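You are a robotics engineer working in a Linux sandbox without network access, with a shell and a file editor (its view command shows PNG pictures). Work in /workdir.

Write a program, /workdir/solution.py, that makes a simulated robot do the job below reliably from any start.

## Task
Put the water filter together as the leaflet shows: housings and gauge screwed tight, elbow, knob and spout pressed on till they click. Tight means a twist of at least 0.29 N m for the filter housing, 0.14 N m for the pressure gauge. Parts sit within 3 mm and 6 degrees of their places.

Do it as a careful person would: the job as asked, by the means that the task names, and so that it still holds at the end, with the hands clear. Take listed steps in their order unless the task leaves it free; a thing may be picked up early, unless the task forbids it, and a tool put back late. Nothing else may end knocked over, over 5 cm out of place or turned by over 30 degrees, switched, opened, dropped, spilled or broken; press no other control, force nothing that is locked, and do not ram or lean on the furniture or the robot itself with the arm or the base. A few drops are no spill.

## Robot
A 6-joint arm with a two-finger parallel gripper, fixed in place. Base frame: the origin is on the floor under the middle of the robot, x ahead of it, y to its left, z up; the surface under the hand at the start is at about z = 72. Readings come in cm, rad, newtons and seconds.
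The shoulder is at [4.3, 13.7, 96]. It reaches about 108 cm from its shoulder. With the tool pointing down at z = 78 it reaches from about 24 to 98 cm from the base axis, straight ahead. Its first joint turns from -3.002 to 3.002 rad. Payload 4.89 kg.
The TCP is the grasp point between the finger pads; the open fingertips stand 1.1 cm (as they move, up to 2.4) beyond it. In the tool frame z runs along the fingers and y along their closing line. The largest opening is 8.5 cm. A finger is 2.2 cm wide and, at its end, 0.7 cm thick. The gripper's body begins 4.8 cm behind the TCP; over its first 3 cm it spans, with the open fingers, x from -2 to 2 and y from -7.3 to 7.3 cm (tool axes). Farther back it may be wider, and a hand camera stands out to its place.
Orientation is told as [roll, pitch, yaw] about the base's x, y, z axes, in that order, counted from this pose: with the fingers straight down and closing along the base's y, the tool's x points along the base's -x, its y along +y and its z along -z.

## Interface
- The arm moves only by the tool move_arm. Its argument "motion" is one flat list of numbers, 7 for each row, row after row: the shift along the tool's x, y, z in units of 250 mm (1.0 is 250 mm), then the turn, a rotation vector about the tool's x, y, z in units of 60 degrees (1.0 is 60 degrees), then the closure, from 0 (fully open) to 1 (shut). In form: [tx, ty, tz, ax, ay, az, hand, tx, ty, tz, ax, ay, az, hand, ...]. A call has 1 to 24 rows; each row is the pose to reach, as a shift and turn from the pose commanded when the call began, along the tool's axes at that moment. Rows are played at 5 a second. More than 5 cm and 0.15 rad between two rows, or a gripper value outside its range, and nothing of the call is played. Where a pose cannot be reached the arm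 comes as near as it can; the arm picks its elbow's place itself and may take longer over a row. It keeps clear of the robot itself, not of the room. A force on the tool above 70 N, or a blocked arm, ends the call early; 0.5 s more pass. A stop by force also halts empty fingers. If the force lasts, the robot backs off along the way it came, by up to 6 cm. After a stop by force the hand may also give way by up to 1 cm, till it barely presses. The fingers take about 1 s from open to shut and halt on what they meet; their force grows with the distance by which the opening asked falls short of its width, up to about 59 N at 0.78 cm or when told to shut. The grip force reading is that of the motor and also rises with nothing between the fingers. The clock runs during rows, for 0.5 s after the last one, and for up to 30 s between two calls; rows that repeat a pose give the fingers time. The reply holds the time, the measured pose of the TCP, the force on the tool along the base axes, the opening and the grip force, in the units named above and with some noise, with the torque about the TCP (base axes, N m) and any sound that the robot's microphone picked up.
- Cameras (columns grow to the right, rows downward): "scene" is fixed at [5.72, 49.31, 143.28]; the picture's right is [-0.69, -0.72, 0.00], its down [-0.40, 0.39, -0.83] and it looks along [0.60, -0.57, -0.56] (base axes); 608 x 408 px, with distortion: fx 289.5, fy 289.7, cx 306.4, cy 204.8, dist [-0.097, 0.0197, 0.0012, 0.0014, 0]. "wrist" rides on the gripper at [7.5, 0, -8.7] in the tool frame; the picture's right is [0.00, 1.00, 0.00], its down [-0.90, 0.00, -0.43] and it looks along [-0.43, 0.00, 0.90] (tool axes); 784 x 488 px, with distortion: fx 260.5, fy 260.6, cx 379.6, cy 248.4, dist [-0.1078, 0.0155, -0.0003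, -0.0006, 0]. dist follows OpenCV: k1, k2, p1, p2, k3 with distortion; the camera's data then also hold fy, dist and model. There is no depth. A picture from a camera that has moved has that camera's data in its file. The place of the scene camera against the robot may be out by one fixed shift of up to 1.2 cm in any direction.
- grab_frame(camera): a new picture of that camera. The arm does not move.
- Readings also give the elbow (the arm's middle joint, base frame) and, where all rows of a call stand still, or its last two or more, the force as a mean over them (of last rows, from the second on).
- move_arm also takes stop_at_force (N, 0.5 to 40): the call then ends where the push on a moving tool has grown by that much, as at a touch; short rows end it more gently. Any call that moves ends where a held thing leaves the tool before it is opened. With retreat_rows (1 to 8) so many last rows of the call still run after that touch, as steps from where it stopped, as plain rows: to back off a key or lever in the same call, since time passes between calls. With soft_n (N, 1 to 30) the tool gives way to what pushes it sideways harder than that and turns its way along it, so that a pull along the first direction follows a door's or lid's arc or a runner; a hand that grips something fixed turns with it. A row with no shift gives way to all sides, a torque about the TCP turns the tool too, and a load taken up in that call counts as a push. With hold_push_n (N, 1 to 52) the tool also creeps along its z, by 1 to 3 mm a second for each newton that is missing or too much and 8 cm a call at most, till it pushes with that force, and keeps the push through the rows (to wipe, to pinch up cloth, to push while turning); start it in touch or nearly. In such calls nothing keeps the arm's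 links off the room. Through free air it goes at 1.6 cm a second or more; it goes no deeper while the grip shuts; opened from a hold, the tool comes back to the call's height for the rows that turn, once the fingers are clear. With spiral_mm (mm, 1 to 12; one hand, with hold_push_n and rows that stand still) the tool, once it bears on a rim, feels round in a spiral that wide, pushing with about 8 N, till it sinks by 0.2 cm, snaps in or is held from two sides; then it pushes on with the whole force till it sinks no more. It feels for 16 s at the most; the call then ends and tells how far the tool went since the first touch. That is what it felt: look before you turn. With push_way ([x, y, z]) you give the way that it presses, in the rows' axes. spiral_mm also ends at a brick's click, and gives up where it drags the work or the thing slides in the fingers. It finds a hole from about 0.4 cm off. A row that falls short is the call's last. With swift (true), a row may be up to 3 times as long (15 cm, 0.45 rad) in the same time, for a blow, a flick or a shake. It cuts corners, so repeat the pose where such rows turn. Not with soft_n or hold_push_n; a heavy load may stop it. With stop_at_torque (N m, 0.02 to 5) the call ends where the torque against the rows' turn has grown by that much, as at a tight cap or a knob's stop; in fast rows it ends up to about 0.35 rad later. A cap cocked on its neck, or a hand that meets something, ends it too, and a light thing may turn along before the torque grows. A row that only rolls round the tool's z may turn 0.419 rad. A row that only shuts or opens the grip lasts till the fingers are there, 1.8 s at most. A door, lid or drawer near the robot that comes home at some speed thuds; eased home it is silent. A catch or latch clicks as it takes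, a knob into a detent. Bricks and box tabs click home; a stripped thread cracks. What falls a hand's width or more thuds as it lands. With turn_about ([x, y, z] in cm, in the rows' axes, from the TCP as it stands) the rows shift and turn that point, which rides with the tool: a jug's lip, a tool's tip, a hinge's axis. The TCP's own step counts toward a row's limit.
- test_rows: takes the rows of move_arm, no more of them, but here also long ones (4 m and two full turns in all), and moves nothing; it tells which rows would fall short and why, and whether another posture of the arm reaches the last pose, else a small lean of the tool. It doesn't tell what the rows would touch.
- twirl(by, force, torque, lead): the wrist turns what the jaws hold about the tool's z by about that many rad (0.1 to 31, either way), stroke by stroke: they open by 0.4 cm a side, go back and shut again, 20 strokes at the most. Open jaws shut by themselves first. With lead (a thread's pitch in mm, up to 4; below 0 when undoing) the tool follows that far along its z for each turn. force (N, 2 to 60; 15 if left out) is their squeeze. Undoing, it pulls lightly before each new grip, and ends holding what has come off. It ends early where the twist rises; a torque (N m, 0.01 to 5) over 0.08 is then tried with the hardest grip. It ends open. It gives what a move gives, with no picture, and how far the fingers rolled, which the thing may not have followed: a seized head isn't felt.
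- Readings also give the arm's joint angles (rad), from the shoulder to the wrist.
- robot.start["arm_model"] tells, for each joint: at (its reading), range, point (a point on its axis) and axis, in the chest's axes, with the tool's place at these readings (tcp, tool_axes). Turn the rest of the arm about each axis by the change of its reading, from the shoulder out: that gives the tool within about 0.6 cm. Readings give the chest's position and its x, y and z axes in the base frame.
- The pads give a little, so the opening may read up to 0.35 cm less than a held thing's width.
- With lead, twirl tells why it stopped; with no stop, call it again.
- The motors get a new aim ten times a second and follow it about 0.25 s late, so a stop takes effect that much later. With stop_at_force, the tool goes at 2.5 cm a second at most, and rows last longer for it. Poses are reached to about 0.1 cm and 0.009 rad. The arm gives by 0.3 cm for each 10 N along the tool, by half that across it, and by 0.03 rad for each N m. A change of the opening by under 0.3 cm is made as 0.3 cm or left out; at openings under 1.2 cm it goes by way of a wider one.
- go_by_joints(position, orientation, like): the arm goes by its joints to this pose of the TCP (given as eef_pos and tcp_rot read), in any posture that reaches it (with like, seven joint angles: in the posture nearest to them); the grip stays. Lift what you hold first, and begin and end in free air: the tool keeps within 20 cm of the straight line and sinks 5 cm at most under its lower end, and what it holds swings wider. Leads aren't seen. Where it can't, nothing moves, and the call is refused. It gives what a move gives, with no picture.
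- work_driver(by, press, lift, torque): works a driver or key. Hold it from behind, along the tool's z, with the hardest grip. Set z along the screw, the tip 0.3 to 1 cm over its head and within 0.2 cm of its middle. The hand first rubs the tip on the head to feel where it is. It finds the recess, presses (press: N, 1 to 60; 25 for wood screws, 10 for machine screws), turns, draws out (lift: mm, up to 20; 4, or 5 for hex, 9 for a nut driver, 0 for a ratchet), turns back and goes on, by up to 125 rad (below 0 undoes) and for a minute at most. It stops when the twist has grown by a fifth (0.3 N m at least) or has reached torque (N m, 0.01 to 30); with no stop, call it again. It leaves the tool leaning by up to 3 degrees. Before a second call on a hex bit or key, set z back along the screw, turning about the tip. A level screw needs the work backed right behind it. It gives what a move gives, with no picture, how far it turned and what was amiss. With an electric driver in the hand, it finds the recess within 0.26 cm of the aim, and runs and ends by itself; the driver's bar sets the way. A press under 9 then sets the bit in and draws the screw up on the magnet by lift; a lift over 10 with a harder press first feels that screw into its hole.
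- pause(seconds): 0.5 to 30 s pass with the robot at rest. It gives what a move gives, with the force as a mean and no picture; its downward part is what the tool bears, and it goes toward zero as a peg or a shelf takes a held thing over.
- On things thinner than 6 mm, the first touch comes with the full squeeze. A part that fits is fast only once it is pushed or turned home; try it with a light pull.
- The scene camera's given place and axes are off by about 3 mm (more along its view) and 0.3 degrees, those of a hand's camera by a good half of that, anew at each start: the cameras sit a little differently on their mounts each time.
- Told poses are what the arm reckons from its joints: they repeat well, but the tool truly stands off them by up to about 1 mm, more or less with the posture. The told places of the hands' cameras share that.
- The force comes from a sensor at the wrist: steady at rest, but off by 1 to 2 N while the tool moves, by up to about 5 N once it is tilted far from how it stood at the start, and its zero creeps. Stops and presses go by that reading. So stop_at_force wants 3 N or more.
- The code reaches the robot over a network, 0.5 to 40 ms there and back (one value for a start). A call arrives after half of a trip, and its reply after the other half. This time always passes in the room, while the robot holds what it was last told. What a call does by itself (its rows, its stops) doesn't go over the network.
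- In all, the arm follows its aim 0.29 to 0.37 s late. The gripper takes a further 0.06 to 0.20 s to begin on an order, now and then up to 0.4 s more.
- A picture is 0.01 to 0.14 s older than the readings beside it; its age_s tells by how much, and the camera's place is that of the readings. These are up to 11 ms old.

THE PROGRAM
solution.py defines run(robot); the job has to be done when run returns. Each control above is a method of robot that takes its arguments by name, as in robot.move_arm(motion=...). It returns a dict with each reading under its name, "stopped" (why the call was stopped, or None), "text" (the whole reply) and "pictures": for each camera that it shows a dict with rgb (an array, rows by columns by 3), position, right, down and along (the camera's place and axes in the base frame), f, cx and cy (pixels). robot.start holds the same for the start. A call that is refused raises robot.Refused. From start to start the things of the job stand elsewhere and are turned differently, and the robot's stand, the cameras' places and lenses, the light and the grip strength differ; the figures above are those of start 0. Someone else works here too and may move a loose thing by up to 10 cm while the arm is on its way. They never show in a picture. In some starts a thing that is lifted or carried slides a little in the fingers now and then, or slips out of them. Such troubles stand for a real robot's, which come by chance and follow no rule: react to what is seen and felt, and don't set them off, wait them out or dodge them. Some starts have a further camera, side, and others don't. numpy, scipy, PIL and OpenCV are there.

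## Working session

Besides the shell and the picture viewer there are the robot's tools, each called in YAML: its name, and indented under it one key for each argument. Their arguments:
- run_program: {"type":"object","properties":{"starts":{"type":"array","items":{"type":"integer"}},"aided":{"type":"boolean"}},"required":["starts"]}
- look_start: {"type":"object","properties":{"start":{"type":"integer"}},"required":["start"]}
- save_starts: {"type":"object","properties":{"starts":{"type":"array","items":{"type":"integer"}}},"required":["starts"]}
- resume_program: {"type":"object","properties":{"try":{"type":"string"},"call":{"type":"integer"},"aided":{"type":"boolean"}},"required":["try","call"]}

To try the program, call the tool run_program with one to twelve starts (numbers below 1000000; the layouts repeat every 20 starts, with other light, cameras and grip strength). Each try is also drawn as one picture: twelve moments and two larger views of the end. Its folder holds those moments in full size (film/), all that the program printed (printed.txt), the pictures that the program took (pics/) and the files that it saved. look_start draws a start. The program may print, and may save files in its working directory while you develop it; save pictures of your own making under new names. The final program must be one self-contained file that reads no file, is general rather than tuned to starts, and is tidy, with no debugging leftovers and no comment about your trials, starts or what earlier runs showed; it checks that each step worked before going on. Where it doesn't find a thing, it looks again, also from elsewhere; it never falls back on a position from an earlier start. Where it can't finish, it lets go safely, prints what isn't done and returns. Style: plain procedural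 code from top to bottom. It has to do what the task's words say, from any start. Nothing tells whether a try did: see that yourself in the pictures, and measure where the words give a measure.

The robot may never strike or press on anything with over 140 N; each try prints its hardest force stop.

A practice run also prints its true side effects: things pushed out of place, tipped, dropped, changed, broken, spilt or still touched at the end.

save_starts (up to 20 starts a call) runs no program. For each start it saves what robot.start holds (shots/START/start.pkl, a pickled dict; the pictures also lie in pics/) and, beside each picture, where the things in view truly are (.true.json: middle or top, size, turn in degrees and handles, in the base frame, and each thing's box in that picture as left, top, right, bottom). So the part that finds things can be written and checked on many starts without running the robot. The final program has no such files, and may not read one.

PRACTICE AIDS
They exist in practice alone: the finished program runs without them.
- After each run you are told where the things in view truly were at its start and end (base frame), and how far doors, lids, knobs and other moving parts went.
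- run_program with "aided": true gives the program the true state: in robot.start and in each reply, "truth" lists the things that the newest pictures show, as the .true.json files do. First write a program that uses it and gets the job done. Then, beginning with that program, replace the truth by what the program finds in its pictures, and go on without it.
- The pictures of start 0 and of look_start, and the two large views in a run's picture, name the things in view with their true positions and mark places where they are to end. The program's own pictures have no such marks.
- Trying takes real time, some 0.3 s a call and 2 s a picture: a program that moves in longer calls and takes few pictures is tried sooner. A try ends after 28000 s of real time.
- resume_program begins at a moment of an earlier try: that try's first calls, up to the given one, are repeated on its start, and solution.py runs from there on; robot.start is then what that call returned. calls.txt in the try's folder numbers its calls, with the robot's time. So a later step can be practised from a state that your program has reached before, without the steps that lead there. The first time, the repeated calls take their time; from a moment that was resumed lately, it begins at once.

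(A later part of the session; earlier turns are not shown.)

```bash
cd /workdir && ls && wc -l src/* sol.py && cat dev2.py | head -80
```

```text
L
__pycache__
all_truth.txt
base_geo.py
build.sh
cam.py
data.py
dev.py
dev2.py
devfull.py
dry.py
dry2.py
e1.py
ed.py
fit0.py
harness.py
lib0.py
lib1.py
log.txt
mount2.npy
off.py
pics
r10.sh
r5.sh
rd.sh
runs
sheet.py
shots
sol.py
solution.py
src
start0
t1.py
t10.py
t11.py
t12.py
t13.py
t14.py
t15.py
t16.py
t17.py
t18.py
t19.py
t2.py
t20.py
t21.py
t22.py
t3.py
t4.py
t5.py
t6.py
t7.py
t8.py
t9.py
v
   202 src/a_geometry.py
    60 src/b_arm.py
   274 src/c_vision.py
   275 src/d_find.py
   176 src/e_move.py
   156 src/f_look.py
   241 src/g_grasp.py
   161 src/h_fit.py
   193 src/i_run.py
  1738 sol.py
  3476 total
import sys; sys.path.insert(0,'/workdir')
from harness import *
def run(robot):
    try:
        order=[11,10]; STEPS[:]=[STEPS[i] for i in order]+[s for i,s in enumerate(STEPS) if i not in order]
        sol.begin(Spy(robot)); sol.survey()
        try: sol.do_step(STEPS[0],0)
        except Setback as e: log('PRINT',e); sol.withdraw()
        part=[p for p in world.parts if p.kind=='knob'][0]
        for rests,yaws in (([UPRIGHT],YAWS),([LYING,LYING.T],(0,np.pi)),([FLIPPED],YAWS)):
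            keep=part.pose; views=sol.inspect(part)
            if part.pose[:3,2]@keep[:3,2]<0: part.pose=part.pose@about(middle('knob'),np.pi*X)
            found=sol.table_plan(part,table_poses(part,rests,yaws))
            if not found: break
            sol.pick(part,found[0],views); sol.set_down(found[1])
        views=sol.inspect(part)
    except Exception as e:
        log(traceback.format_exc()[-1500:]); print(repr(e))
```

```bash
cd /workdir && cat src/a_geometry.py src/b_arm.py
```

```text
"""Puts the water filter together. Lengths are in cm, angles in rad, poses are 4 x 4 matrices."""
from functools import lru_cache
from itertools import product
from types import SimpleNamespace

import cv2
import numpy as np
from scipy.ndimage import gaussian_filter1d, map_coordinates
from scipy.spatial.transform import Rotation

# ---------------------------------------------------------------- geometry

X, Y, Z = np.eye(3)
DEG = np.pi / 180
YAWS = np.arange(24) * 15 * DEG


def shift(x=0.0, y=0.0, z=0.0):
    pose = np.eye(4)
    pose[:3, 3] = x, y, z
    return pose


def turn(vector):
    pose = np.eye(4)
    pose[:3, :3] = Rotation.from_rotvec(vector).as_matrix()
    return pose


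def about(point, vector):
    return shift(*point) @ turn(vector) @ shift(*-np.asarray(point))


def apply(pose, points):
    return np.asarray(points) @ pose[:3, :3].T + pose[:3, 3]


def unit(vectors):
    return vectors / np.maximum(np.linalg.norm(vectors, axis=-1, keepdims=True), 1e-9)


def wrap(angle):
    return (angle + np.pi) % (2 * np.pi) - np.pi


def ramp(value, low, high):
    return np.clip((value - low) / (high - low), 0, 1)


def heading(pose):
    return np.arctan2(pose[1, 0], pose[0, 0])


def grid(*axes):
    return np.stack(np.meshgrid(*axes, indexing="ij"), -1).astype(float)


def circle(count):
    angles = np.arange(count) * 2 * np.pi / count
    return np.c_[np.cos(angles), np.sin(angles), np.zeros(count)]


# A solid is a pose and half sizes: (radius, half length) for a rod, three of them for a block.

def rod(start, end, radius):
    start, end = np.array(start, float), np.array(end, float)
    pose = shift(*(start + end) / 2)
    pose[:3, :3] = Rotation.align_vectors([unit(end - start)], [Z])[0].as_matrix()
    return pose, np.array([radius, np.linalg.norm(end - start) / 2])


def post(radius, foot, top, x=0.0, y=0.0):
    return rod((x, y, foot), (x, y, top), radius)


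def block(low, high):
    low, high = np.array(low, float), np.array(high, float)
    return shift(*(low + high) / 2), (high - low) / 2


def tube(points, radius):
    return [rod(a, b, radius) for a, b in zip(points, points[1:])]


def placed(pose, solids):
    return [(pose @ own, half) for own, half in solids]


def distance(points, solids, limit=12.0):
    """Signed distance from each point to the nearest solid, up to the limit."""
    nearest = np.full(points.shape[:-1], limit)
    low, high = points.reshape(-1, 3).min(0), points.reshape(-1, 3).max(0)
    for pose, half in solids:
        if np.linalg.norm(pose[:3, 3] - pose[:3, 3].clip(low, high)) > np.linalg.norm(half) + limit:
            continue
        x, y, z = np.moveaxis(abs((points - pose[:3, 3]) @ pose[:3, :3]), -1, 0)
        over = [np.hypot(x, y) - half[0]] if len(half) == 2 else [x - half[0], y - half[1]]
        over.append(z - half[-1])
        outside = np.sqrt(sum(np.maximum(gap, 0) ** 2 for gap in over))
        nearest = np.minimum(nearest, outside + np.minimum(np.maximum.reduce(over), 0))
    return nearest


def corners(solid, count=16):
    pose, half = solid
    if len(half) == 3:
        return apply(pose, np.array(list(product((-1, 0, 1), repeat=3))) * half)
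    return apply(pose, np.vstack([circle(count) * half[0] + end * half[1] * Z for end in (-1, 0, 1)]))


def outline_points(solids):
    return np.vstack([corners(solid) for solid in solids])


# ---------------------------------------------------------------- the things

TABLE = 72.0
TABLE_WIDTH, TABLE_DEPTH = 96.3, 79.0
LEAFLET_WIDTH, LEAFLET_DEPTH, LEAFLET_HEIGHT, LEAFLET_LEAN = 42.0, 19.3, 26.5, 15.0

# The base and the trays are described with x to the back, y to the left and true heights.
NECKS = [(2.7, 8.8), (2.7, 0.0), (2.7, -8.8)]
PORTS = {"elbow": (-4.5, 11.2), "gauge": (-4.5, 4.4), "knob": (-4.5, -4.4), "spout": (-4.5, -11.2)}
BASE_TOP, NECK_TOP, SPIGOT_TOP, FLANGE_TOP, STUD_TOP = 75.5, 77.0, 78.8, 75.8, 76.9
BASE_BODY = [block((-7, -14, TABLE), (7, 14, BASE_TOP))]
BASE_STUDS = [post(0.5, BASE_TOP, STUD_TOP, *port) for port in PORTS.values()]
BASE_NECKS = [post(radius, BASE_TOP, top, *neck) for neck in NECKS
              for radius, top in ((2.25, NECK_TOP), (0.6, SPIGOT_TOP))]
BASE_MARKS = ([post(1.09, BASE_TOP - 0.02, BASE_TOP + 0.05, *port) for port in PORTS.values()]
              + [post(0.278, SPIGOT_TOP, SPIGOT_TOP + 0.02, *neck) for neck in NECKS])
TRAY = [block((-15, -11.5, TABLE), (15, 11.5, 72.6))]
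TRAY += [block((x - 0.4, -11.5, TABLE), (x + 0.4, 11.5, 73.5)) for x in (-14.6, 14.6)]
TRAY += [block((-15, y - 0.4, TABLE), (15, y + 0.4, 73.5)) for y in (-11.1, 11.1)]
TRAY_PEGS = [post(0.5, TABLE, 73.9, x, y) for x, y in ((-1.3, 5.4), (-1.3, -7.6), (-8.3, 5.4))]

# A part has its origin in the middle of its mouth, z along its axis and x toward its outlet.
HOOK = [np.array([2.75 - 2.75 * np.cos(a), 0, 10.5 + 2.75 * np.sin(a)]) for a in np.linspace(0, np.pi, 9)]
RING = [point * 2.65 + 0.25 * Z for point in circle(16)]
CARTRIDGES = ["sediment", "carbon", "softener"]
PRESSED = ["knob", "elbow", "spout"]
SHAPES = {
    "seal": tube(RING + RING[:1], 0.25),
    "housing": [post(2.8, 0, 12.9)],
    "gauge": [post(2.0, 1.4, 3.4), post(0.85, 0, 1.4)],
    "knob": [post(1.5, 0, 2.2)],
    "elbow": [post(1.0, 0, 3.2), rod((0, 0, 2.4), (2.0, 0, 2.4), 0.75)],
    "spout": [post(1.1, 0, 2.6)] + tube([2.6 * Z] + HOOK + [HOOK[-1] - 0.8 * Z], 0.5),
    **{kind: [post(1.95, 0, 10.5)] for kind in CARTRIDGES},
}


def step_of(kind, place, height, yaw=0.0):
    return SimpleNamespace(kind=kind, place=place, home=shift(*place, height) @ turn(yaw * Z))


# The leaflet's steps in their order, each with the pose on the base where the part ends.
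STEPS = [step_of("seal", neck, BASE_TOP) for neck in NECKS]
STEPS += [step_of(kind, neck, 77.05) for kind, neck in zip(CARTRIDGES, NECKS)]
STEPS += [step_of("housing", neck, 76.0) for neck in NECKS]
STEPS += [step_of(kind, PORTS[kind], FLANGE_TOP, yaw)
          for kind, yaw in (("gauge", 0), ("knob", 0), ("elbow", np.pi / 2), ("spout", np.pi))]

# Heights of a part's mouth: where it first meets the base or what is on it, and where it comes to rest by itself.
ENTRY = {"housing": 87.6, **dict.fromkeys(["seal"] + CARTRIDGES, SPIGOT_TOP), **dict.fromkeys(PORTS, STUD_TOP)}
LANDING = {"seal": 77.1, "housing": 76.9, "gauge": 76.5, **dict.fromkeys(PRESSED, 75.9),
           **dict.fromkeys(CARTRIDGES, 77.05)}
PARKED_LEAN = turn(5 * DEG * Y)

# What the program knows of the arm and of the room at this moment.
arm = SimpleNamespace()
world = SimpleNamespace()


def solids_of(parts):
    return [solid for part in parts for solid in placed(part.pose, SHAPES[part.kind])]


def middle(kind):
    points = outline_points(SHAPES[kind])
    return (points.min(0) + points.max(0)) / 2


def lowest_point(kind, pose):
    return outline_points(placed(pose, SHAPES[kind]))[:, 2].min()


def centre(part):
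    return apply(part.pose, middle(part.kind))


def base_solids():
    return placed(world.base, BASE_BODY + BASE_NECKS + BASE_STUDS)


def seat_pose(step, height, yaw=0.0):
    return world.base @ shift(z=height - step.home[2, 3]) @ step.home @ turn(yaw * Z)


def fitted():
    return [SimpleNamespace(kind=step.kind, pose=world.base @ step.home) for step in world.done]


# ---------------------------------------------------------------- the arm's shape and reach

SHOULDER = np.array([6.0, 0.0, 96.0])
UPPER_ARM, FOREARM, SIDE_OFFSET, WRIST_LINK, WRIST_TO_TCP = 42.5, 39.2, 13.3, 10.0, 24.2
ROLL_LIMIT = 2.98
FULL_OPENING = 8.5
DOWN = np.diag([-1.0, 1.0, -1.0, 1.0])


def tip_depth(opening):
    """How far the fingertips stand beyond the TCP."""
    return 1.1 + 5.7 * (np.sqrt(1 - ((opening / 2 - 0.5) / 5.7) ** 2) - 0.755)


@lru_cache(maxsize=None)
def hand_spheres(opening):
    """Rows of x, y, z and radius in the tool frame: fingers first, then the body and the camera."""
    tip, inner = tip_depth(opening), opening / 2
    finger = [(x, inner + y, tip, 0) for x in (-1.1, 0, 1.1) for y in (0, 0.7)]
    for back, radius in ((0.4, 0.38), (0.95, 0.45), (1.55, 0.54), (2.25, 0.63), (3.0, 0.7)):
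        finger += [(x * (1.1 - radius), inner + radius, tip - back, radius) for x in (-1, 0, 1)]
    joint = np.array([inner + 2.3, tip - 4.9])
    knuckle = np.array([5.45 + 0.15 * opening, -6.75 - 0.38 * opening])
    for y, z in [(inner + 1.2, tip - 4.0), *np.linspace(joint, knuckle, 4)]:
        finger += [(x, y, z, 0.9) for x in (-0.45, 0.45)]
    for y, z in np.linspace((inner + 0.9, tip - 5.2), (1.3, -8.0), 3):
        finger += [(x, y, z, 1.0) for x in (-1, 1)]
    body = [(0, y, z, 2.0) for y in (-1.8, 0, 1.8) for z in (-6.8, -9.2)]
    body += [(x, y, -11.3, 1.0) for x, y, _ in circle(12) * 2.75]
    body += [(0, 0, z, 4.0) for z in (-14.5, -17.5, -21.0, -24.2)]
    body += [(x, y, z, 0.7) for x in (6.8, 9.3) for y in (-0.7, 0.7) for z in (-8.8, -11.1)]
    body += [(8.0, 0, -10.0, 1.6), (5.0, 0, -12.0, 1.3), (-4.4, 0, -9.5, 1.3), (-4.4, 0, -11.7, 1.3)]
    body += [(-5.25, y, z, 0.5) for y in (-0.85, 0.85) for z in (-8.65, -10.6, -12.55)]
    return np.array(finger + [(x, -y, z, r) for x, y, z, r in finger] + body, float)


def posture(poses):
    """Inverse kinematics of the elbow-up posture: reachability, joint angles and spheres on the arm."""
    wrist = poses[:, :3, 3] - WRIST_TO_TCP * poses[:, :3, 2] - SHOULDER
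    span = np.maximum(np.hypot(wrist[:, 0], wrist[:, 1]), SIDE_OFFSET + 1)
    pan = np.arctan2(wrist[:, 1], wrist[:, 0]) - np.arcsin(SIDE_OFFSET / span)
    ahead, left = np.c_[np.cos(pan), np.sin(pan), 0 * pan], np.c_[-np.sin(pan), np.cos(pan), 0 * pan]
    local = np.stack([ahead, left, 0 * ahead + Z], 1) @ (poses @ DOWN)[:, :3, :3]
    pitch, roll = np.arctan2(local[:, 0, 2], local[:, 2, 2]), -np.arctan2(local[:, 1, 0], local[:, 1, 1])
    out = np.sqrt(span ** 2 - SIDE_OFFSET ** 2) - WRIST_LINK * np.cos(pitch)
    rise = wrist[:, 2] + WRIST_LINK * np.sin(pitch)
    bend = np.arccos(np.clip((out ** 2 + rise ** 2 - UPPER_ARM ** 2 - FOREARM ** 2) / (2 * UPPER_ARM * FOREARM), -1, 1))
    lift = np.arctan2(out, rise) - np.arctan2(FOREARM * np.sin(bend), UPPER_ARM + FOREARM * np.cos(bend))
    reachable = (bend > 0.3) & (out > 24) & (abs(roll) < ROLL_LIMIT)
    elbow = SHOULDER + UPPER_ARM * (np.sin(lift)[:, None] * ahead + np.cos(lift)[:, None] * Z)
    joint = SHOULDER + out[:, None] * ahead + rise[:, None] * Z
    links = [elbow + (joint - elbow) * share for share in (0, 0.4, 0.6, 0.8)]
    links += [joint + side * left for side in (-2.0, 2.0, 7.5, SIDE_OFFSET)]
    links.append((joint + SIDE_OFFSET * left + wrist + SHOULDER) / 2)
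    return SimpleNamespace(reachable=reachable, pan=pan, bend=bend, roll=roll, links=np.stack(links, 1))


LINK_RADII = np.array([7.0, 4.5, 4.5, 4.5, 4.5, 4.5, 4.5, 4.8, 4.5])
```

```bash
cd /workdir && cat src/d_find.py src/f_look.py
```

```text
# ---------------------------------------------------------------- finding things

CELL = 0.4
UPRIGHT, FLIPPED, LYING = np.eye(4), turn(np.pi * X), turn(np.pi / 2 * X)
RESTS = {
    "seal": [UPRIGHT],
    "housing": [UPRIGHT, LYING],
    "gauge": [UPRIGHT, turn(55 * DEG * X), LYING, FLIPPED],
    "knob": [UPRIGHT, LYING],
    "elbow": [LYING, LYING.T, UPRIGHT, FLIPPED, turn(65 * DEG * Y)],
    "spout": [LYING, LYING.T],
    **{kind: [UPRIGHT, LYING] for kind in CARTRIDGES},
}
FINDING_ORDER = ["softener", "knob", "elbow", "housing", "carbon", "seal", "sediment", "gauge", "spout"]
KEYED = ("elbow", "spout")
LEAST_MERIT = {"spout": 0.6}
ROUND_AND_STANDING = ["knob", "gauge"] + CARTRIDGES
LIFTS = {"seal": (0.0, 0.6, 1.4, 3.5), "spout": (0.2, 0.9, 3.8)}
SPOUT_PIECES = [slice(0, 1), slice(1, 2), slice(2, 6), slice(6, None)]
DARK, LIGHT = np.array([0, -1.0, 0]), np.array([0, 1.0, 0])
DIAL = [post(1.75, 3.38, 3.4)]
BORES = [post(0.7, 10.48, 10.5), post(0.7, 0.02, 0)]
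CUES = {
    "seal": [(SHAPES["seal"], DARK)],
    "housing": [([post(2.7, 0, 12.8)], np.array([-3.5, 2.8, 0.7]))],
    "gauge": [(SHAPES["gauge"][:1], DARK), (DIAL, LIGHT)],
    "knob": [(SHAPES["knob"], np.array([0.3, -1, 0]))],
    "elbow": [(SHAPES["elbow"], np.array([-1.0, 0, 0.3]))],
    "spout": [(SHAPES["spout"], np.array([0.3, -2.2, 2.8]))],
    "sediment": [(SHAPES["sediment"], None), (BORES, DARK)],
    "carbon": [(SHAPES["carbon"], DARK)],
    "softener": [(SHAPES["softener"], np.array([0.25, 0, -1])), (BORES, DARK)],
}
PATCHES = {kind: [(solids, kind)] for kind, solids in SHAPES.items()}
PATCHES["gauge"] = [(SHAPES["gauge"][:1], "dark"), (DIAL, "white")]

# Raised off the table, the chrome spout mirrors it and shows only by its streaks.
CUES["raised spout"], PATCHES["raised spout"] = [(SHAPES["spout"], None)], [(SHAPES["spout"], "edge")]


def guise(part):
    return "raised spout" if part.kind == "spout" and (part.pose[2, 2] > 0.9 or part is arm.held) else part.kind


def layer(low, high, height):
    return grid(np.arange(low[0], high[0], CELL), np.arange(low[1], high[1], CELL), [height])[:, :, 0]


def stencil(solids, height, border=1.2):
    """A pattern that answers to the solids' cross-section standing out from what lies around it."""
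    reach = (np.ceil((abs(outline_points(solids)[:, :2]).max() + border) / CELL) + 0.01) * CELL
    gap = distance(layer((-reach, -reach), (reach, reach), height), solids)
    inside, around = ramp(-gap, -0.15, 0.15), 1.0 * ((gap > 0.35) & (gap < border))
    return (inside / inside.sum() - around / around.sum()).astype(np.float32)


def respond(image, pattern):
    return cv2.filter2D(image, -1, pattern, borderType=cv2.BORDER_CONSTANT)


def best_cell(scores, points):
    index = np.unravel_index(scores.argmax(), scores.shape)
    return scores[index], points[index].copy()


def find_flat(cues, points):
    """Score and pose of a large thing that stands about square to the robot; a cue is an image, solids and a height."""
    best = []
    for yaw in np.arange(-14, 15, 2) * DEG:
        scores = sum(respond(image, stencil(placed(turn(yaw * Z), solids), height)) for image, solids, height in cues)
        score, (x, y, _) = best_cell(scores, points)
        best.append((score, shift(x, y) @ turn(yaw * Z)))
    return max(best, key=lambda item: item[0])


def find_base(views):
    points, masks = layer((35, -45), (110, 45), BASE_TOP), [view.hand for view in views]
    image, _ = fuse(views, [np.clip(tones(view)[0], -0.6, 0.6) for view in views], masks, points)
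    _, pose = find_flat([(image, BASE_BODY, BASE_TOP), (-0.7 * image, BASE_MARKS[:4], BASE_TOP)], points)
    return fit_base(pose, views, 1.0)[0]


def fit_base(pose, views, reach, calibrate=False):
    """Fits the base by its marks that are still bare and by the parts that cover the others."""
    covered = [step.kind for step in world.done]
    cues = [([mark for mark, kind in zip(BASE_MARKS, [*PORTS, *CARTRIDGES]) if kind not in covered], DARK)]
    cues += [(placed(step.home, solids), mix) for step in world.done if step.kind in PORTS
             for solids, mix in CUES[step.kind]]
    studs = placed(pose, [stud for stud, kind in zip(BASE_STUDS, PORTS) if kind not in covered])
    masks = [blind_mask(view, studs, 1) for view in views]
    return fit_shape(cues, pose, views, masks, [1, 1, 1e-4, 1e-5, 1e-5, 0.1], reach, calibrate=calibrate)


def contrast(views, inner, outer):
    """Colour steps between pairs of points, taken over the views that see both; the first tone keeps its sign."""
    total = count = 0
    for view in views:
        a, b = project(view, inner), project(view, outer)
        free = (sample(view.hand, a, 1) == 0) & (sample(view.hand, b, 1) == 0)
        steps = np.stack([sample(tone, a) - sample(tone, b) for tone in tones(view)], -1)
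        total = total + (np.clip(steps * (1, 4, 4), -0.5, 0.5) * free[..., None]).sum(-2)
        count = count + free.sum(-1)
    return total / (count[..., None] + 5)


def find_room(views):
    """The table stands in a corner of two walls, and the leaflet leans on the back one."""
    base_x, base_y = world.base[:2, 3]
    lefts = base_y + np.arange(28, 60, 0.25)
    edge = grid(base_x + np.arange(-30, 15), lefts, [TABLE])[:, :, 0].swapaxes(0, 1)
    corner = edge - TABLE_WIDTH * Y
    steps = contrast(views, edge - 0.5 * Y, edge + 0.5 * Y)[:, 0] + contrast(views, corner - 1.5 * Y, corner)[:, 0]
    left = lefts[steps.argmax()]

    slope = np.array([LEAFLET_LEAN, 0, LEAFLET_HEIGHT])
    feet = grid(base_x + np.arange(4, 20, 0.25), base_y + np.arange(-10, 20, 0.25), [TABLE])
    line = feet + np.linspace(0.03, 0.6, 14)[:, None] * slope
    steps = sum(contrast(views, line + side * (LEAFLET_WIDTH / 2 - 0.3) * Y,
                         line + side * (LEAFLET_WIDTH / 2 + 0.3) * Y)[..., 0] for side in (-1, 1))
    foot, half = best_cell(steps, feet[:, :, 0])[1], LEAFLET_WIDTH / 2
    face = placed(turn(np.arctan2(LEAFLET_LEAN, LEAFLET_HEIGHT) * Y),
                  [block((-0.2, -half, 0), (0.5, half, np.linalg.norm(slope)))])
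    world.leaflet = placed(shift(*foot), face + [block((0, -half, 0), (LEAFLET_DEPTH, half, 0.5))])
    back = foot[0] + LEAFLET_DEPTH
    world.low, world.high = np.array([back - TABLE_DEPTH, left - TABLE_WIDTH]), np.array([back, left])


def find_trays(views):
    """One tray lies on each side of the base; the right one has pegs."""
    points = layer(world.low - 3, world.high + 3, TABLE + 1.2)
    masks = [blind_mask(view, world.leaflet + base_solids()) for view in views]
    beige, edges = (fuse(views, [likeness(view, kind) for view in views], masks, points)[0] for kind in ("tray", "edge"))
    world.trays = []
    for side, extras in ((1, []), (-1, TRAY_PEGS)):
        on_side = (side * (points[..., 1] - world.base[1, 3]) > 0) & (points[..., 1] > world.low[1] + 1)
        cues = [(beige * on_side, TRAY[:1], TABLE + 0.3), (2 * edges * on_side, TRAY[1:], TABLE + 1.2)]
        score, pose = find_flat(cues, points)
        if score > 0.4:
            world.trays.append(placed(pose, TRAY + extras))


def resting(kind, rest, yaw):
    """Pose of a part that rests this way at height zero, with its middle over the origin."""
    pose = turn(yaw * Z) @ rest @ shift(*-middle(kind))
    return shift(z=-lowest_point(kind, pose)) @ pose


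@lru_cache(maxsize=None)
def stencils(kind, rest_index):
    """For each turn of a resting part: its pose and patterns, each with a height and a look, that must all answer."""
    rest = RESTS[kind][rest_index]
    round_from_above = kind not in KEYED and abs(rest[2, 2]) > 0.9
    full = 2 * np.pi if kind in KEYED + ("gauge",) else np.pi
    found = []
    for yaw in [0.0] if round_from_above else np.arange(0, full, (6 if kind in ("spout", "housing") else 12) * DEG):
        pose = resting(kind, rest, yaw)
        solids = placed(pose, SHAPES[kind])
        top, level = outline_points(solids)[:, 2].max(), solids[0][0][2, 3]
        if kind == "spout":
            pieces = [(solids[cut], 0.5 if top < 8 else solids[cut][0][0][2, 3], kind) for cut in SPOUT_PIECES]
        elif kind == "gauge" and rest_index == 0:
            pieces = [(placed(pose, DIAL), 3.39, "white"), (solids, level, "gauge")]
        elif kind == "gauge":
            pieces = [(solids[:1], level, "gauge"), (solids[1:], solids[1][0][2, 3], "brass")]
        else:
            pieces = [(solids, height, kind) for height in (top * np.array([0.15, 0.45, 0.75, 0.97]) if top > 8 else [level])]
        found.append((pose, [(round(height, 1), look, stencil(piece, height)) for piece, height, look in pieces]))
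    return found


def floor_under(points):
    """Height of the table, of a tray's floor or of the base below each point."""
    level = points * (1, 1, 0) + (TABLE + 0.3) * Z
    on_tray, on_base = (distance(level, solids) < -0.25 for solids in ([tray[0] for tray in world.trays], base_solids()[:1]))
    return np.where(on_base, BASE_TOP, TABLE + 0.6 * on_tray)


def proposals(kind, views, masks, low, high):
    """The likeliest poses of a part of that kind within the bounds, a few for each way it can rest."""
    points = layer(low - 8, high + 8, TABLE)
    floor = floor_under(points)
    within = ((points[..., :2] >= low) & (points[..., :2] <= high)).all(-1) & (distance(points, world.leaflet) > 1)
    slices, found = {}, []
    for rest_index, lift in product(range(len(RESTS[kind])), LIFTS.get(kind, (0.3, 3.5))):
        allowed = within & ((floor == BASE_TOP) == (lift > 3))
        for pose, patterns in stencils(kind, rest_index) if allowed.any() else []:
            scores = 0
            for height, look, pattern in patterns:
                if (lift + height, look) not in slices:
                    images = [likeness(view, look) for view in views]
                    slices[lift + height, look] = fuse(views, images, masks, points + (lift + height) * Z)[0]
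                scores = scores + np.sqrt(np.maximum(respond(slices[lift + height, look], pattern), 0)) / len(patterns)
            scores = scores ** 2 * allowed
            for _ in range(2):
                score, place = best_cell(scores, points)
                scores[np.linalg.norm(points - place, axis=-1) < 4] = 0
                place[2] = TABLE + lift if kind in LIFTS else floor_under(place)
                found.append((score, rest_index, shift(*place) @ pose))
    found.sort(key=lambda item: -item[0])
    kept = []
    for score, rest_index, pose in found:
        rivals = [other for _, index, other in kept if index == rest_index]
        if score > max(0.4 * found[0][0], 0.05) and len(rivals) < 3 and not any(
                abs(pose - other)[:3, :3].max() < 0.5 and abs(pose - other)[:3, 3].max() < 3 for other in rivals):
            kept.append((score, rest_index, pose))
    return [(score, pose) for score, _, pose in kept]


def hiding(view, targets, solids):
    """Those of the solids that stand between the camera and the target points."""
    eye = camera_pose(view)[:3, 3]
    sight = targets + np.arange(1.5, 25, 0.7)[:, None, None] * unit(eye - targets)
    return [solid for solid in solids if distance(sight, [solid]).min() < 0.2]


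def masks_for(part, views, others):
    targets = outline_points(solids_of([part]))
    targets = targets[::len(targets) // 24 + 1]
    return [blind_mask(view, hiding(view, targets, others)) for view in views]


def fit_resting(part, views, others, reach):
    """Fits a part that rests somewhere and rates how well it explains the pictures."""
    masks = masks_for(part, views, others)
    level = abs(part.pose[2, 2]) > 0.99 and part.kind != "spout"
    height, tilt = (0.3, 0.05) if part.kind == "seal" or not level else (0.04, 0.003)
    part.pose, part.support = fit_shape(CUES[guise(part)], part.pose, views, masks, [2, 2, height, tilt, tilt, 0.3], reach)
    part.score = agreement(PATCHES[guise(part)], part.pose, views, masks)
    return part.support + part.score


def mouth_evidence(housing, views, masks):
    """Above zero if the housing's mouth is at the end where its pose has it: the open end is the less tinted."""
    redness = []
    for height in (0.0, 12.9):
        values = []
        for view, mask in zip(views, masks):
            points = apply(housing.pose, circle(12) * 1.2 + height * Z)
            if abs(unit(camera_pose(view)[:3, 3] - points[0]) @ housing.pose[:3, 2]) > 0.25:
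                pixels = project(view, points)
                values += list(sample(tones(view)[1], pixels)[sample(mask, pixels, 1) == 0])
        if len(values) < 5:
            return 0.0
        redness.append(np.median(values))
    return redness[0] - redness[1]


def borders():
    """The table's open edges and its joints with the walls."""
    (front, right), (back, left) = world.low, world.high
    rim = [(front, right, TABLE), (front, left, TABLE), (back, left, TABLE), (back, right, TABLE)]
    return tube(rim[:3], 3.5) + tube(rim[2:] + rim[:1], 0.7)


def find_part(kind, views, others, low, high, hints=()):
    """The best part of that kind within the bounds that is none of the others, or None.

    The base, with its marks and shiny studs, is searched only if the part is nowhere else.
    """
    fixed = world.leaflet + base_solids()[1:] + solids_of(others + fitted())
    clutter = borders() if kind == "spout" else []
    for blind in (base_solids()[:1], placed(world.base, BASE_MARKS)):
        masks = [blind_mask(view, fixed + blind, 3) | blind_mask(view, clutter, 1) for view in views]
        found = proposals(kind, views, masks, np.maximum(low, world.low + 1), np.minimum(high, world.high - 1))
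        parts = []
        for score, pose in found + [(max([0.3] + [score for score, _ in found]), hint) for hint in hints]:
            part = SimpleNamespace(kind=kind, pose=pose)
            part.merit = score + fit_resting(part, views, fixed + base_solids()[:1], 1.5 if kind == "housing" else 0.8)
            part.merit -= 0.2 * (kind in ROUND_AND_STANDING and part.pose[2, 2] < 0.95)
            parts += [part] if part.merit > LEAST_MERIT.get(kind, 1.0) else []
        if parts:
            return max(parts, key=lambda part: part.merit)
    return None


# ---------------------------------------------------------------- looking

SURVEY_PLACES = [(61, -18), (61, 10), (61, 36), (78, 33), (80, 8), (80, -18)]
SURVEY_HEIGHT = 106.0
SURE_ON_SEAT = {"spout": 0.72}


def look():
    camera = arm.robot.grab_frame(camera="wrist")["pictures"]["wrist"]
    return make_view(camera, told_pose(camera) @ np.linalg.inv(arm.camera_seat), arm.reply["gripper_width"])


def look_from(pose):
    travel(pose)
    return look()


def look_past_fingers(pose):
    """Shut fingers hide the least; they shut only where they have room."""
    travel(pose)
    set_opening(0)
    return look()


def visible_share(view, targets, solids):
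    sight = targets + np.arange(1.5, 25, 0.7)[:, None, None] * unit(camera_pose(view)[:3, 3] - targets)
    free = (sample(view.hand, project(view, targets), 1) == 0) & (distance(sight, solids, 1.0).min(0) > 0.2)
    return free.mean()


def viewpoints(targets, count, but=None, height=92.0):
    """Tool poses that show the target points unhidden, from near by and from different sides."""
    spot, solids, options = targets.mean(0), obstacles(but), []
    for x, y, spin in product((-12, -5, 2, 9, 16), (-14, -7, 0, 7, 14), np.array([0, -50, 50, -100, 100]) * DEG):
        pose = tool_pose((spot[0] + x, spot[1] + y, height), spin)
        view = SimpleNamespace(**{**vars(world.sample_view), "told": pose @ arm.camera_seat})
        eye, along = view.told[:3, 3], view.told[:3, 2]
        if unit(spot - eye) @ along > 0.75:
            nearness = 25 / np.linalg.norm(spot - eye)
            options.append((pose, unit(spot - eye), visible_share(view, targets, solids) ** 2 * nearness * (1 - 0.08 * abs(spin))))
    gaps = clearance(np.array([option[0] for option in options]), np.vstack([moving_spheres(0), moving_spheres(7)]), obstacles())
    options, chosen = [option for option, gap in zip(options, gaps) if gap > 2], []
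    for _ in range(count if options else 0):
        chosen.append(max(options, key=lambda option: option[2] * min(
            [0.9] + [np.linalg.norm(option[1] - other[1]) for other in chosen])))
    return sorted([option[0] for option in chosen], key=lambda pose: heading(pose @ DOWN))


def look_around(targets, count, but=None, height=92.0):
    return [look_past_fingers(pose) for pose in viewpoints(targets, count, but, height)]


def survey():
    """Looks over the whole table and finds the room, the base and all loose parts."""
    views = [look_past_fingers(tool_pose((x, y, SURVEY_HEIGHT))) for x, y in SURVEY_PLACES]
    world.sample_view = views[0]
    learn_colour_cast(views)
    world.base = find_base(views)
    find_room(views)
    find_trays(views)
    views += calibrate_camera()
    world.base_as_seen, _ = base_from_above()
    for x, y in ((-12, -36), (12, -36), (-6, 30)):
        views += look_around(apply(world.base, circle(8) * 9 + (x, y, TABLE + 1)), 1, height=96)
    steps = STEPS[len(world.done):]
    world.parts = find_on_seat(steps[0], views) if world.seat_tried else []
    for kind in sorted([step.kind for step in steps[len(world.parts):]], key=FINDING_ORDER.index):
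        part = find_part(kind, views, world.parts, world.low, world.high)
        world.parts += [part] if part else []


def on_seat(part, step):
    offset = apply(np.linalg.inv(world.base @ step.home), part.pose[:3, 3])
    return part.kind == step.kind and np.hypot(*offset[:2]) < 0.8 and -0.4 < offset[2] < 1.8 and part.pose[2, 2] > 0.9


def find_on_seat(step, views):
    """A list of the step's part if it sits on its seat, else an empty one."""
    lean = PARKED_LEAN if step.kind == "spout" else np.eye(4)
    heights = [LANDING[step.kind]] if step.kind in PRESSED else [LANDING[step.kind], step.home[2, 3]]
    yaws = np.arange(0, 360, 4) * DEG if step.kind in KEYED else [0.0]
    parts = [SimpleNamespace(kind=step.kind, pose=seat_pose(step, height, yaw) @ lean)
             for height, yaw in product(heights, yaws)]
    parts.sort(key=lambda part: -agreement(PATCHES[guise(part)], part.pose, views, [view.hand for view in views]))
    for part in parts[:10]:
        part.merit = fit_resting(part, views, world.leaflet + base_solids()[:1] + solids_of(fitted()), 0.5)
    parts = [part for part in parts[:10] if part.merit > SURE_ON_SEAT.get(step.kind, 0.6) and on_seat(part, step)]
    return sorted(parts, key=lambda part: part.merit)[-1:]


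def base_from_above():
    """The base's pose as it shows from one and the same place over it, and how surely."""
    place = apply(world.base, (-2, 0, 103))
    view = look_past_fingers(tool_pose((min(place[0], 86), *place[1:])))
    return fit_base(world.base, [view], 0.6)


def follow_base():
    """The base is loose and creeps while it is worked on."""
    seen, support = base_from_above()
    if support < 0.3 or np.linalg.norm((seen - world.base_as_seen)[:3, 3]) > 0.7:
        raise Setback("the base is not where it was")
    world.base, world.base_as_seen = seen @ np.linalg.inv(world.base_as_seen) @ world.base, seen


def calibrate_camera():
    """Views of the base's marks with the hand turned each way tell how the camera sits on it."""
    poses = [tool_pose(apply(world.base, (x, y, 94)), spin * DEG)
             for x, y, spin in ((-3, -6, -95), (-6, 0, -45), (-7, 0, 0), (-6, 0, 45), (-3, 6, 95), (-14, 0, 150))]
    gaps = clearance(np.array(poses), moving_spheres(0), obstacles())
    views = [look_from(pose) for pose, gap in zip(poses, gaps) if gap > 2]
    world.base, _ = fit_base(world.base, views, 0.6, calibrate=not world.done)
    return views


def around(part):
    """The solids that may hide some of this part."""
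    return world.leaflet + base_solids() + solids_of([other for other in world.parts if other is not part] + fitted())


def find_near(part, views, radius):
    step, others = STEPS[len(world.done)], [other for other in world.parts if other is not part]
    if on_seat(part, step):
        return (find_on_seat(step, views) or [None])[0]
    return find_part(part.kind, views, others, centre(part)[:2] - radius, centre(part)[:2] + radius, [part.pose])


def still_there(part, views, view):
    """Refines the part's pose with one more view and tells whether that view bears it out."""
    before, others = centre(part), around(part)
    fit_resting(part, views + [view], others, 0.4)
    hidden = visible_share(view, spread_points(part), others) < 0.3
    shows = agreement(PATCHES[guise(part)], part.pose, [view], masks_for(part, [view], others)) > 0.35 * part.score
    return np.linalg.norm(centre(part) - before) < 0.6 and (shows or hidden)


def spread_points(part):
    points = outline_points(solids_of([part]))
    return points[::len(points) // 24 + 1]


def inspect(part):
    """Looks at a loose part from near by and brings its pose up to date. Returns the views."""
    for _ in range(3):
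        views, before = look_around(spread_points(part), 3, part), centre(part)
        found = find_near(part, views, 12) if views else None
        if not found:
            break
        vars(part).update(vars(found))
        if np.linalg.norm(centre(part) - before) < 4:
            if part.kind == "housing" and mouth_evidence(part, views, masks_for(part, views, around(part))) < 0:
                part.pose = part.pose @ about(middle(part.kind), np.pi * X)
            return views
    raise Setback(f"the {part.kind} is not where it was")
```

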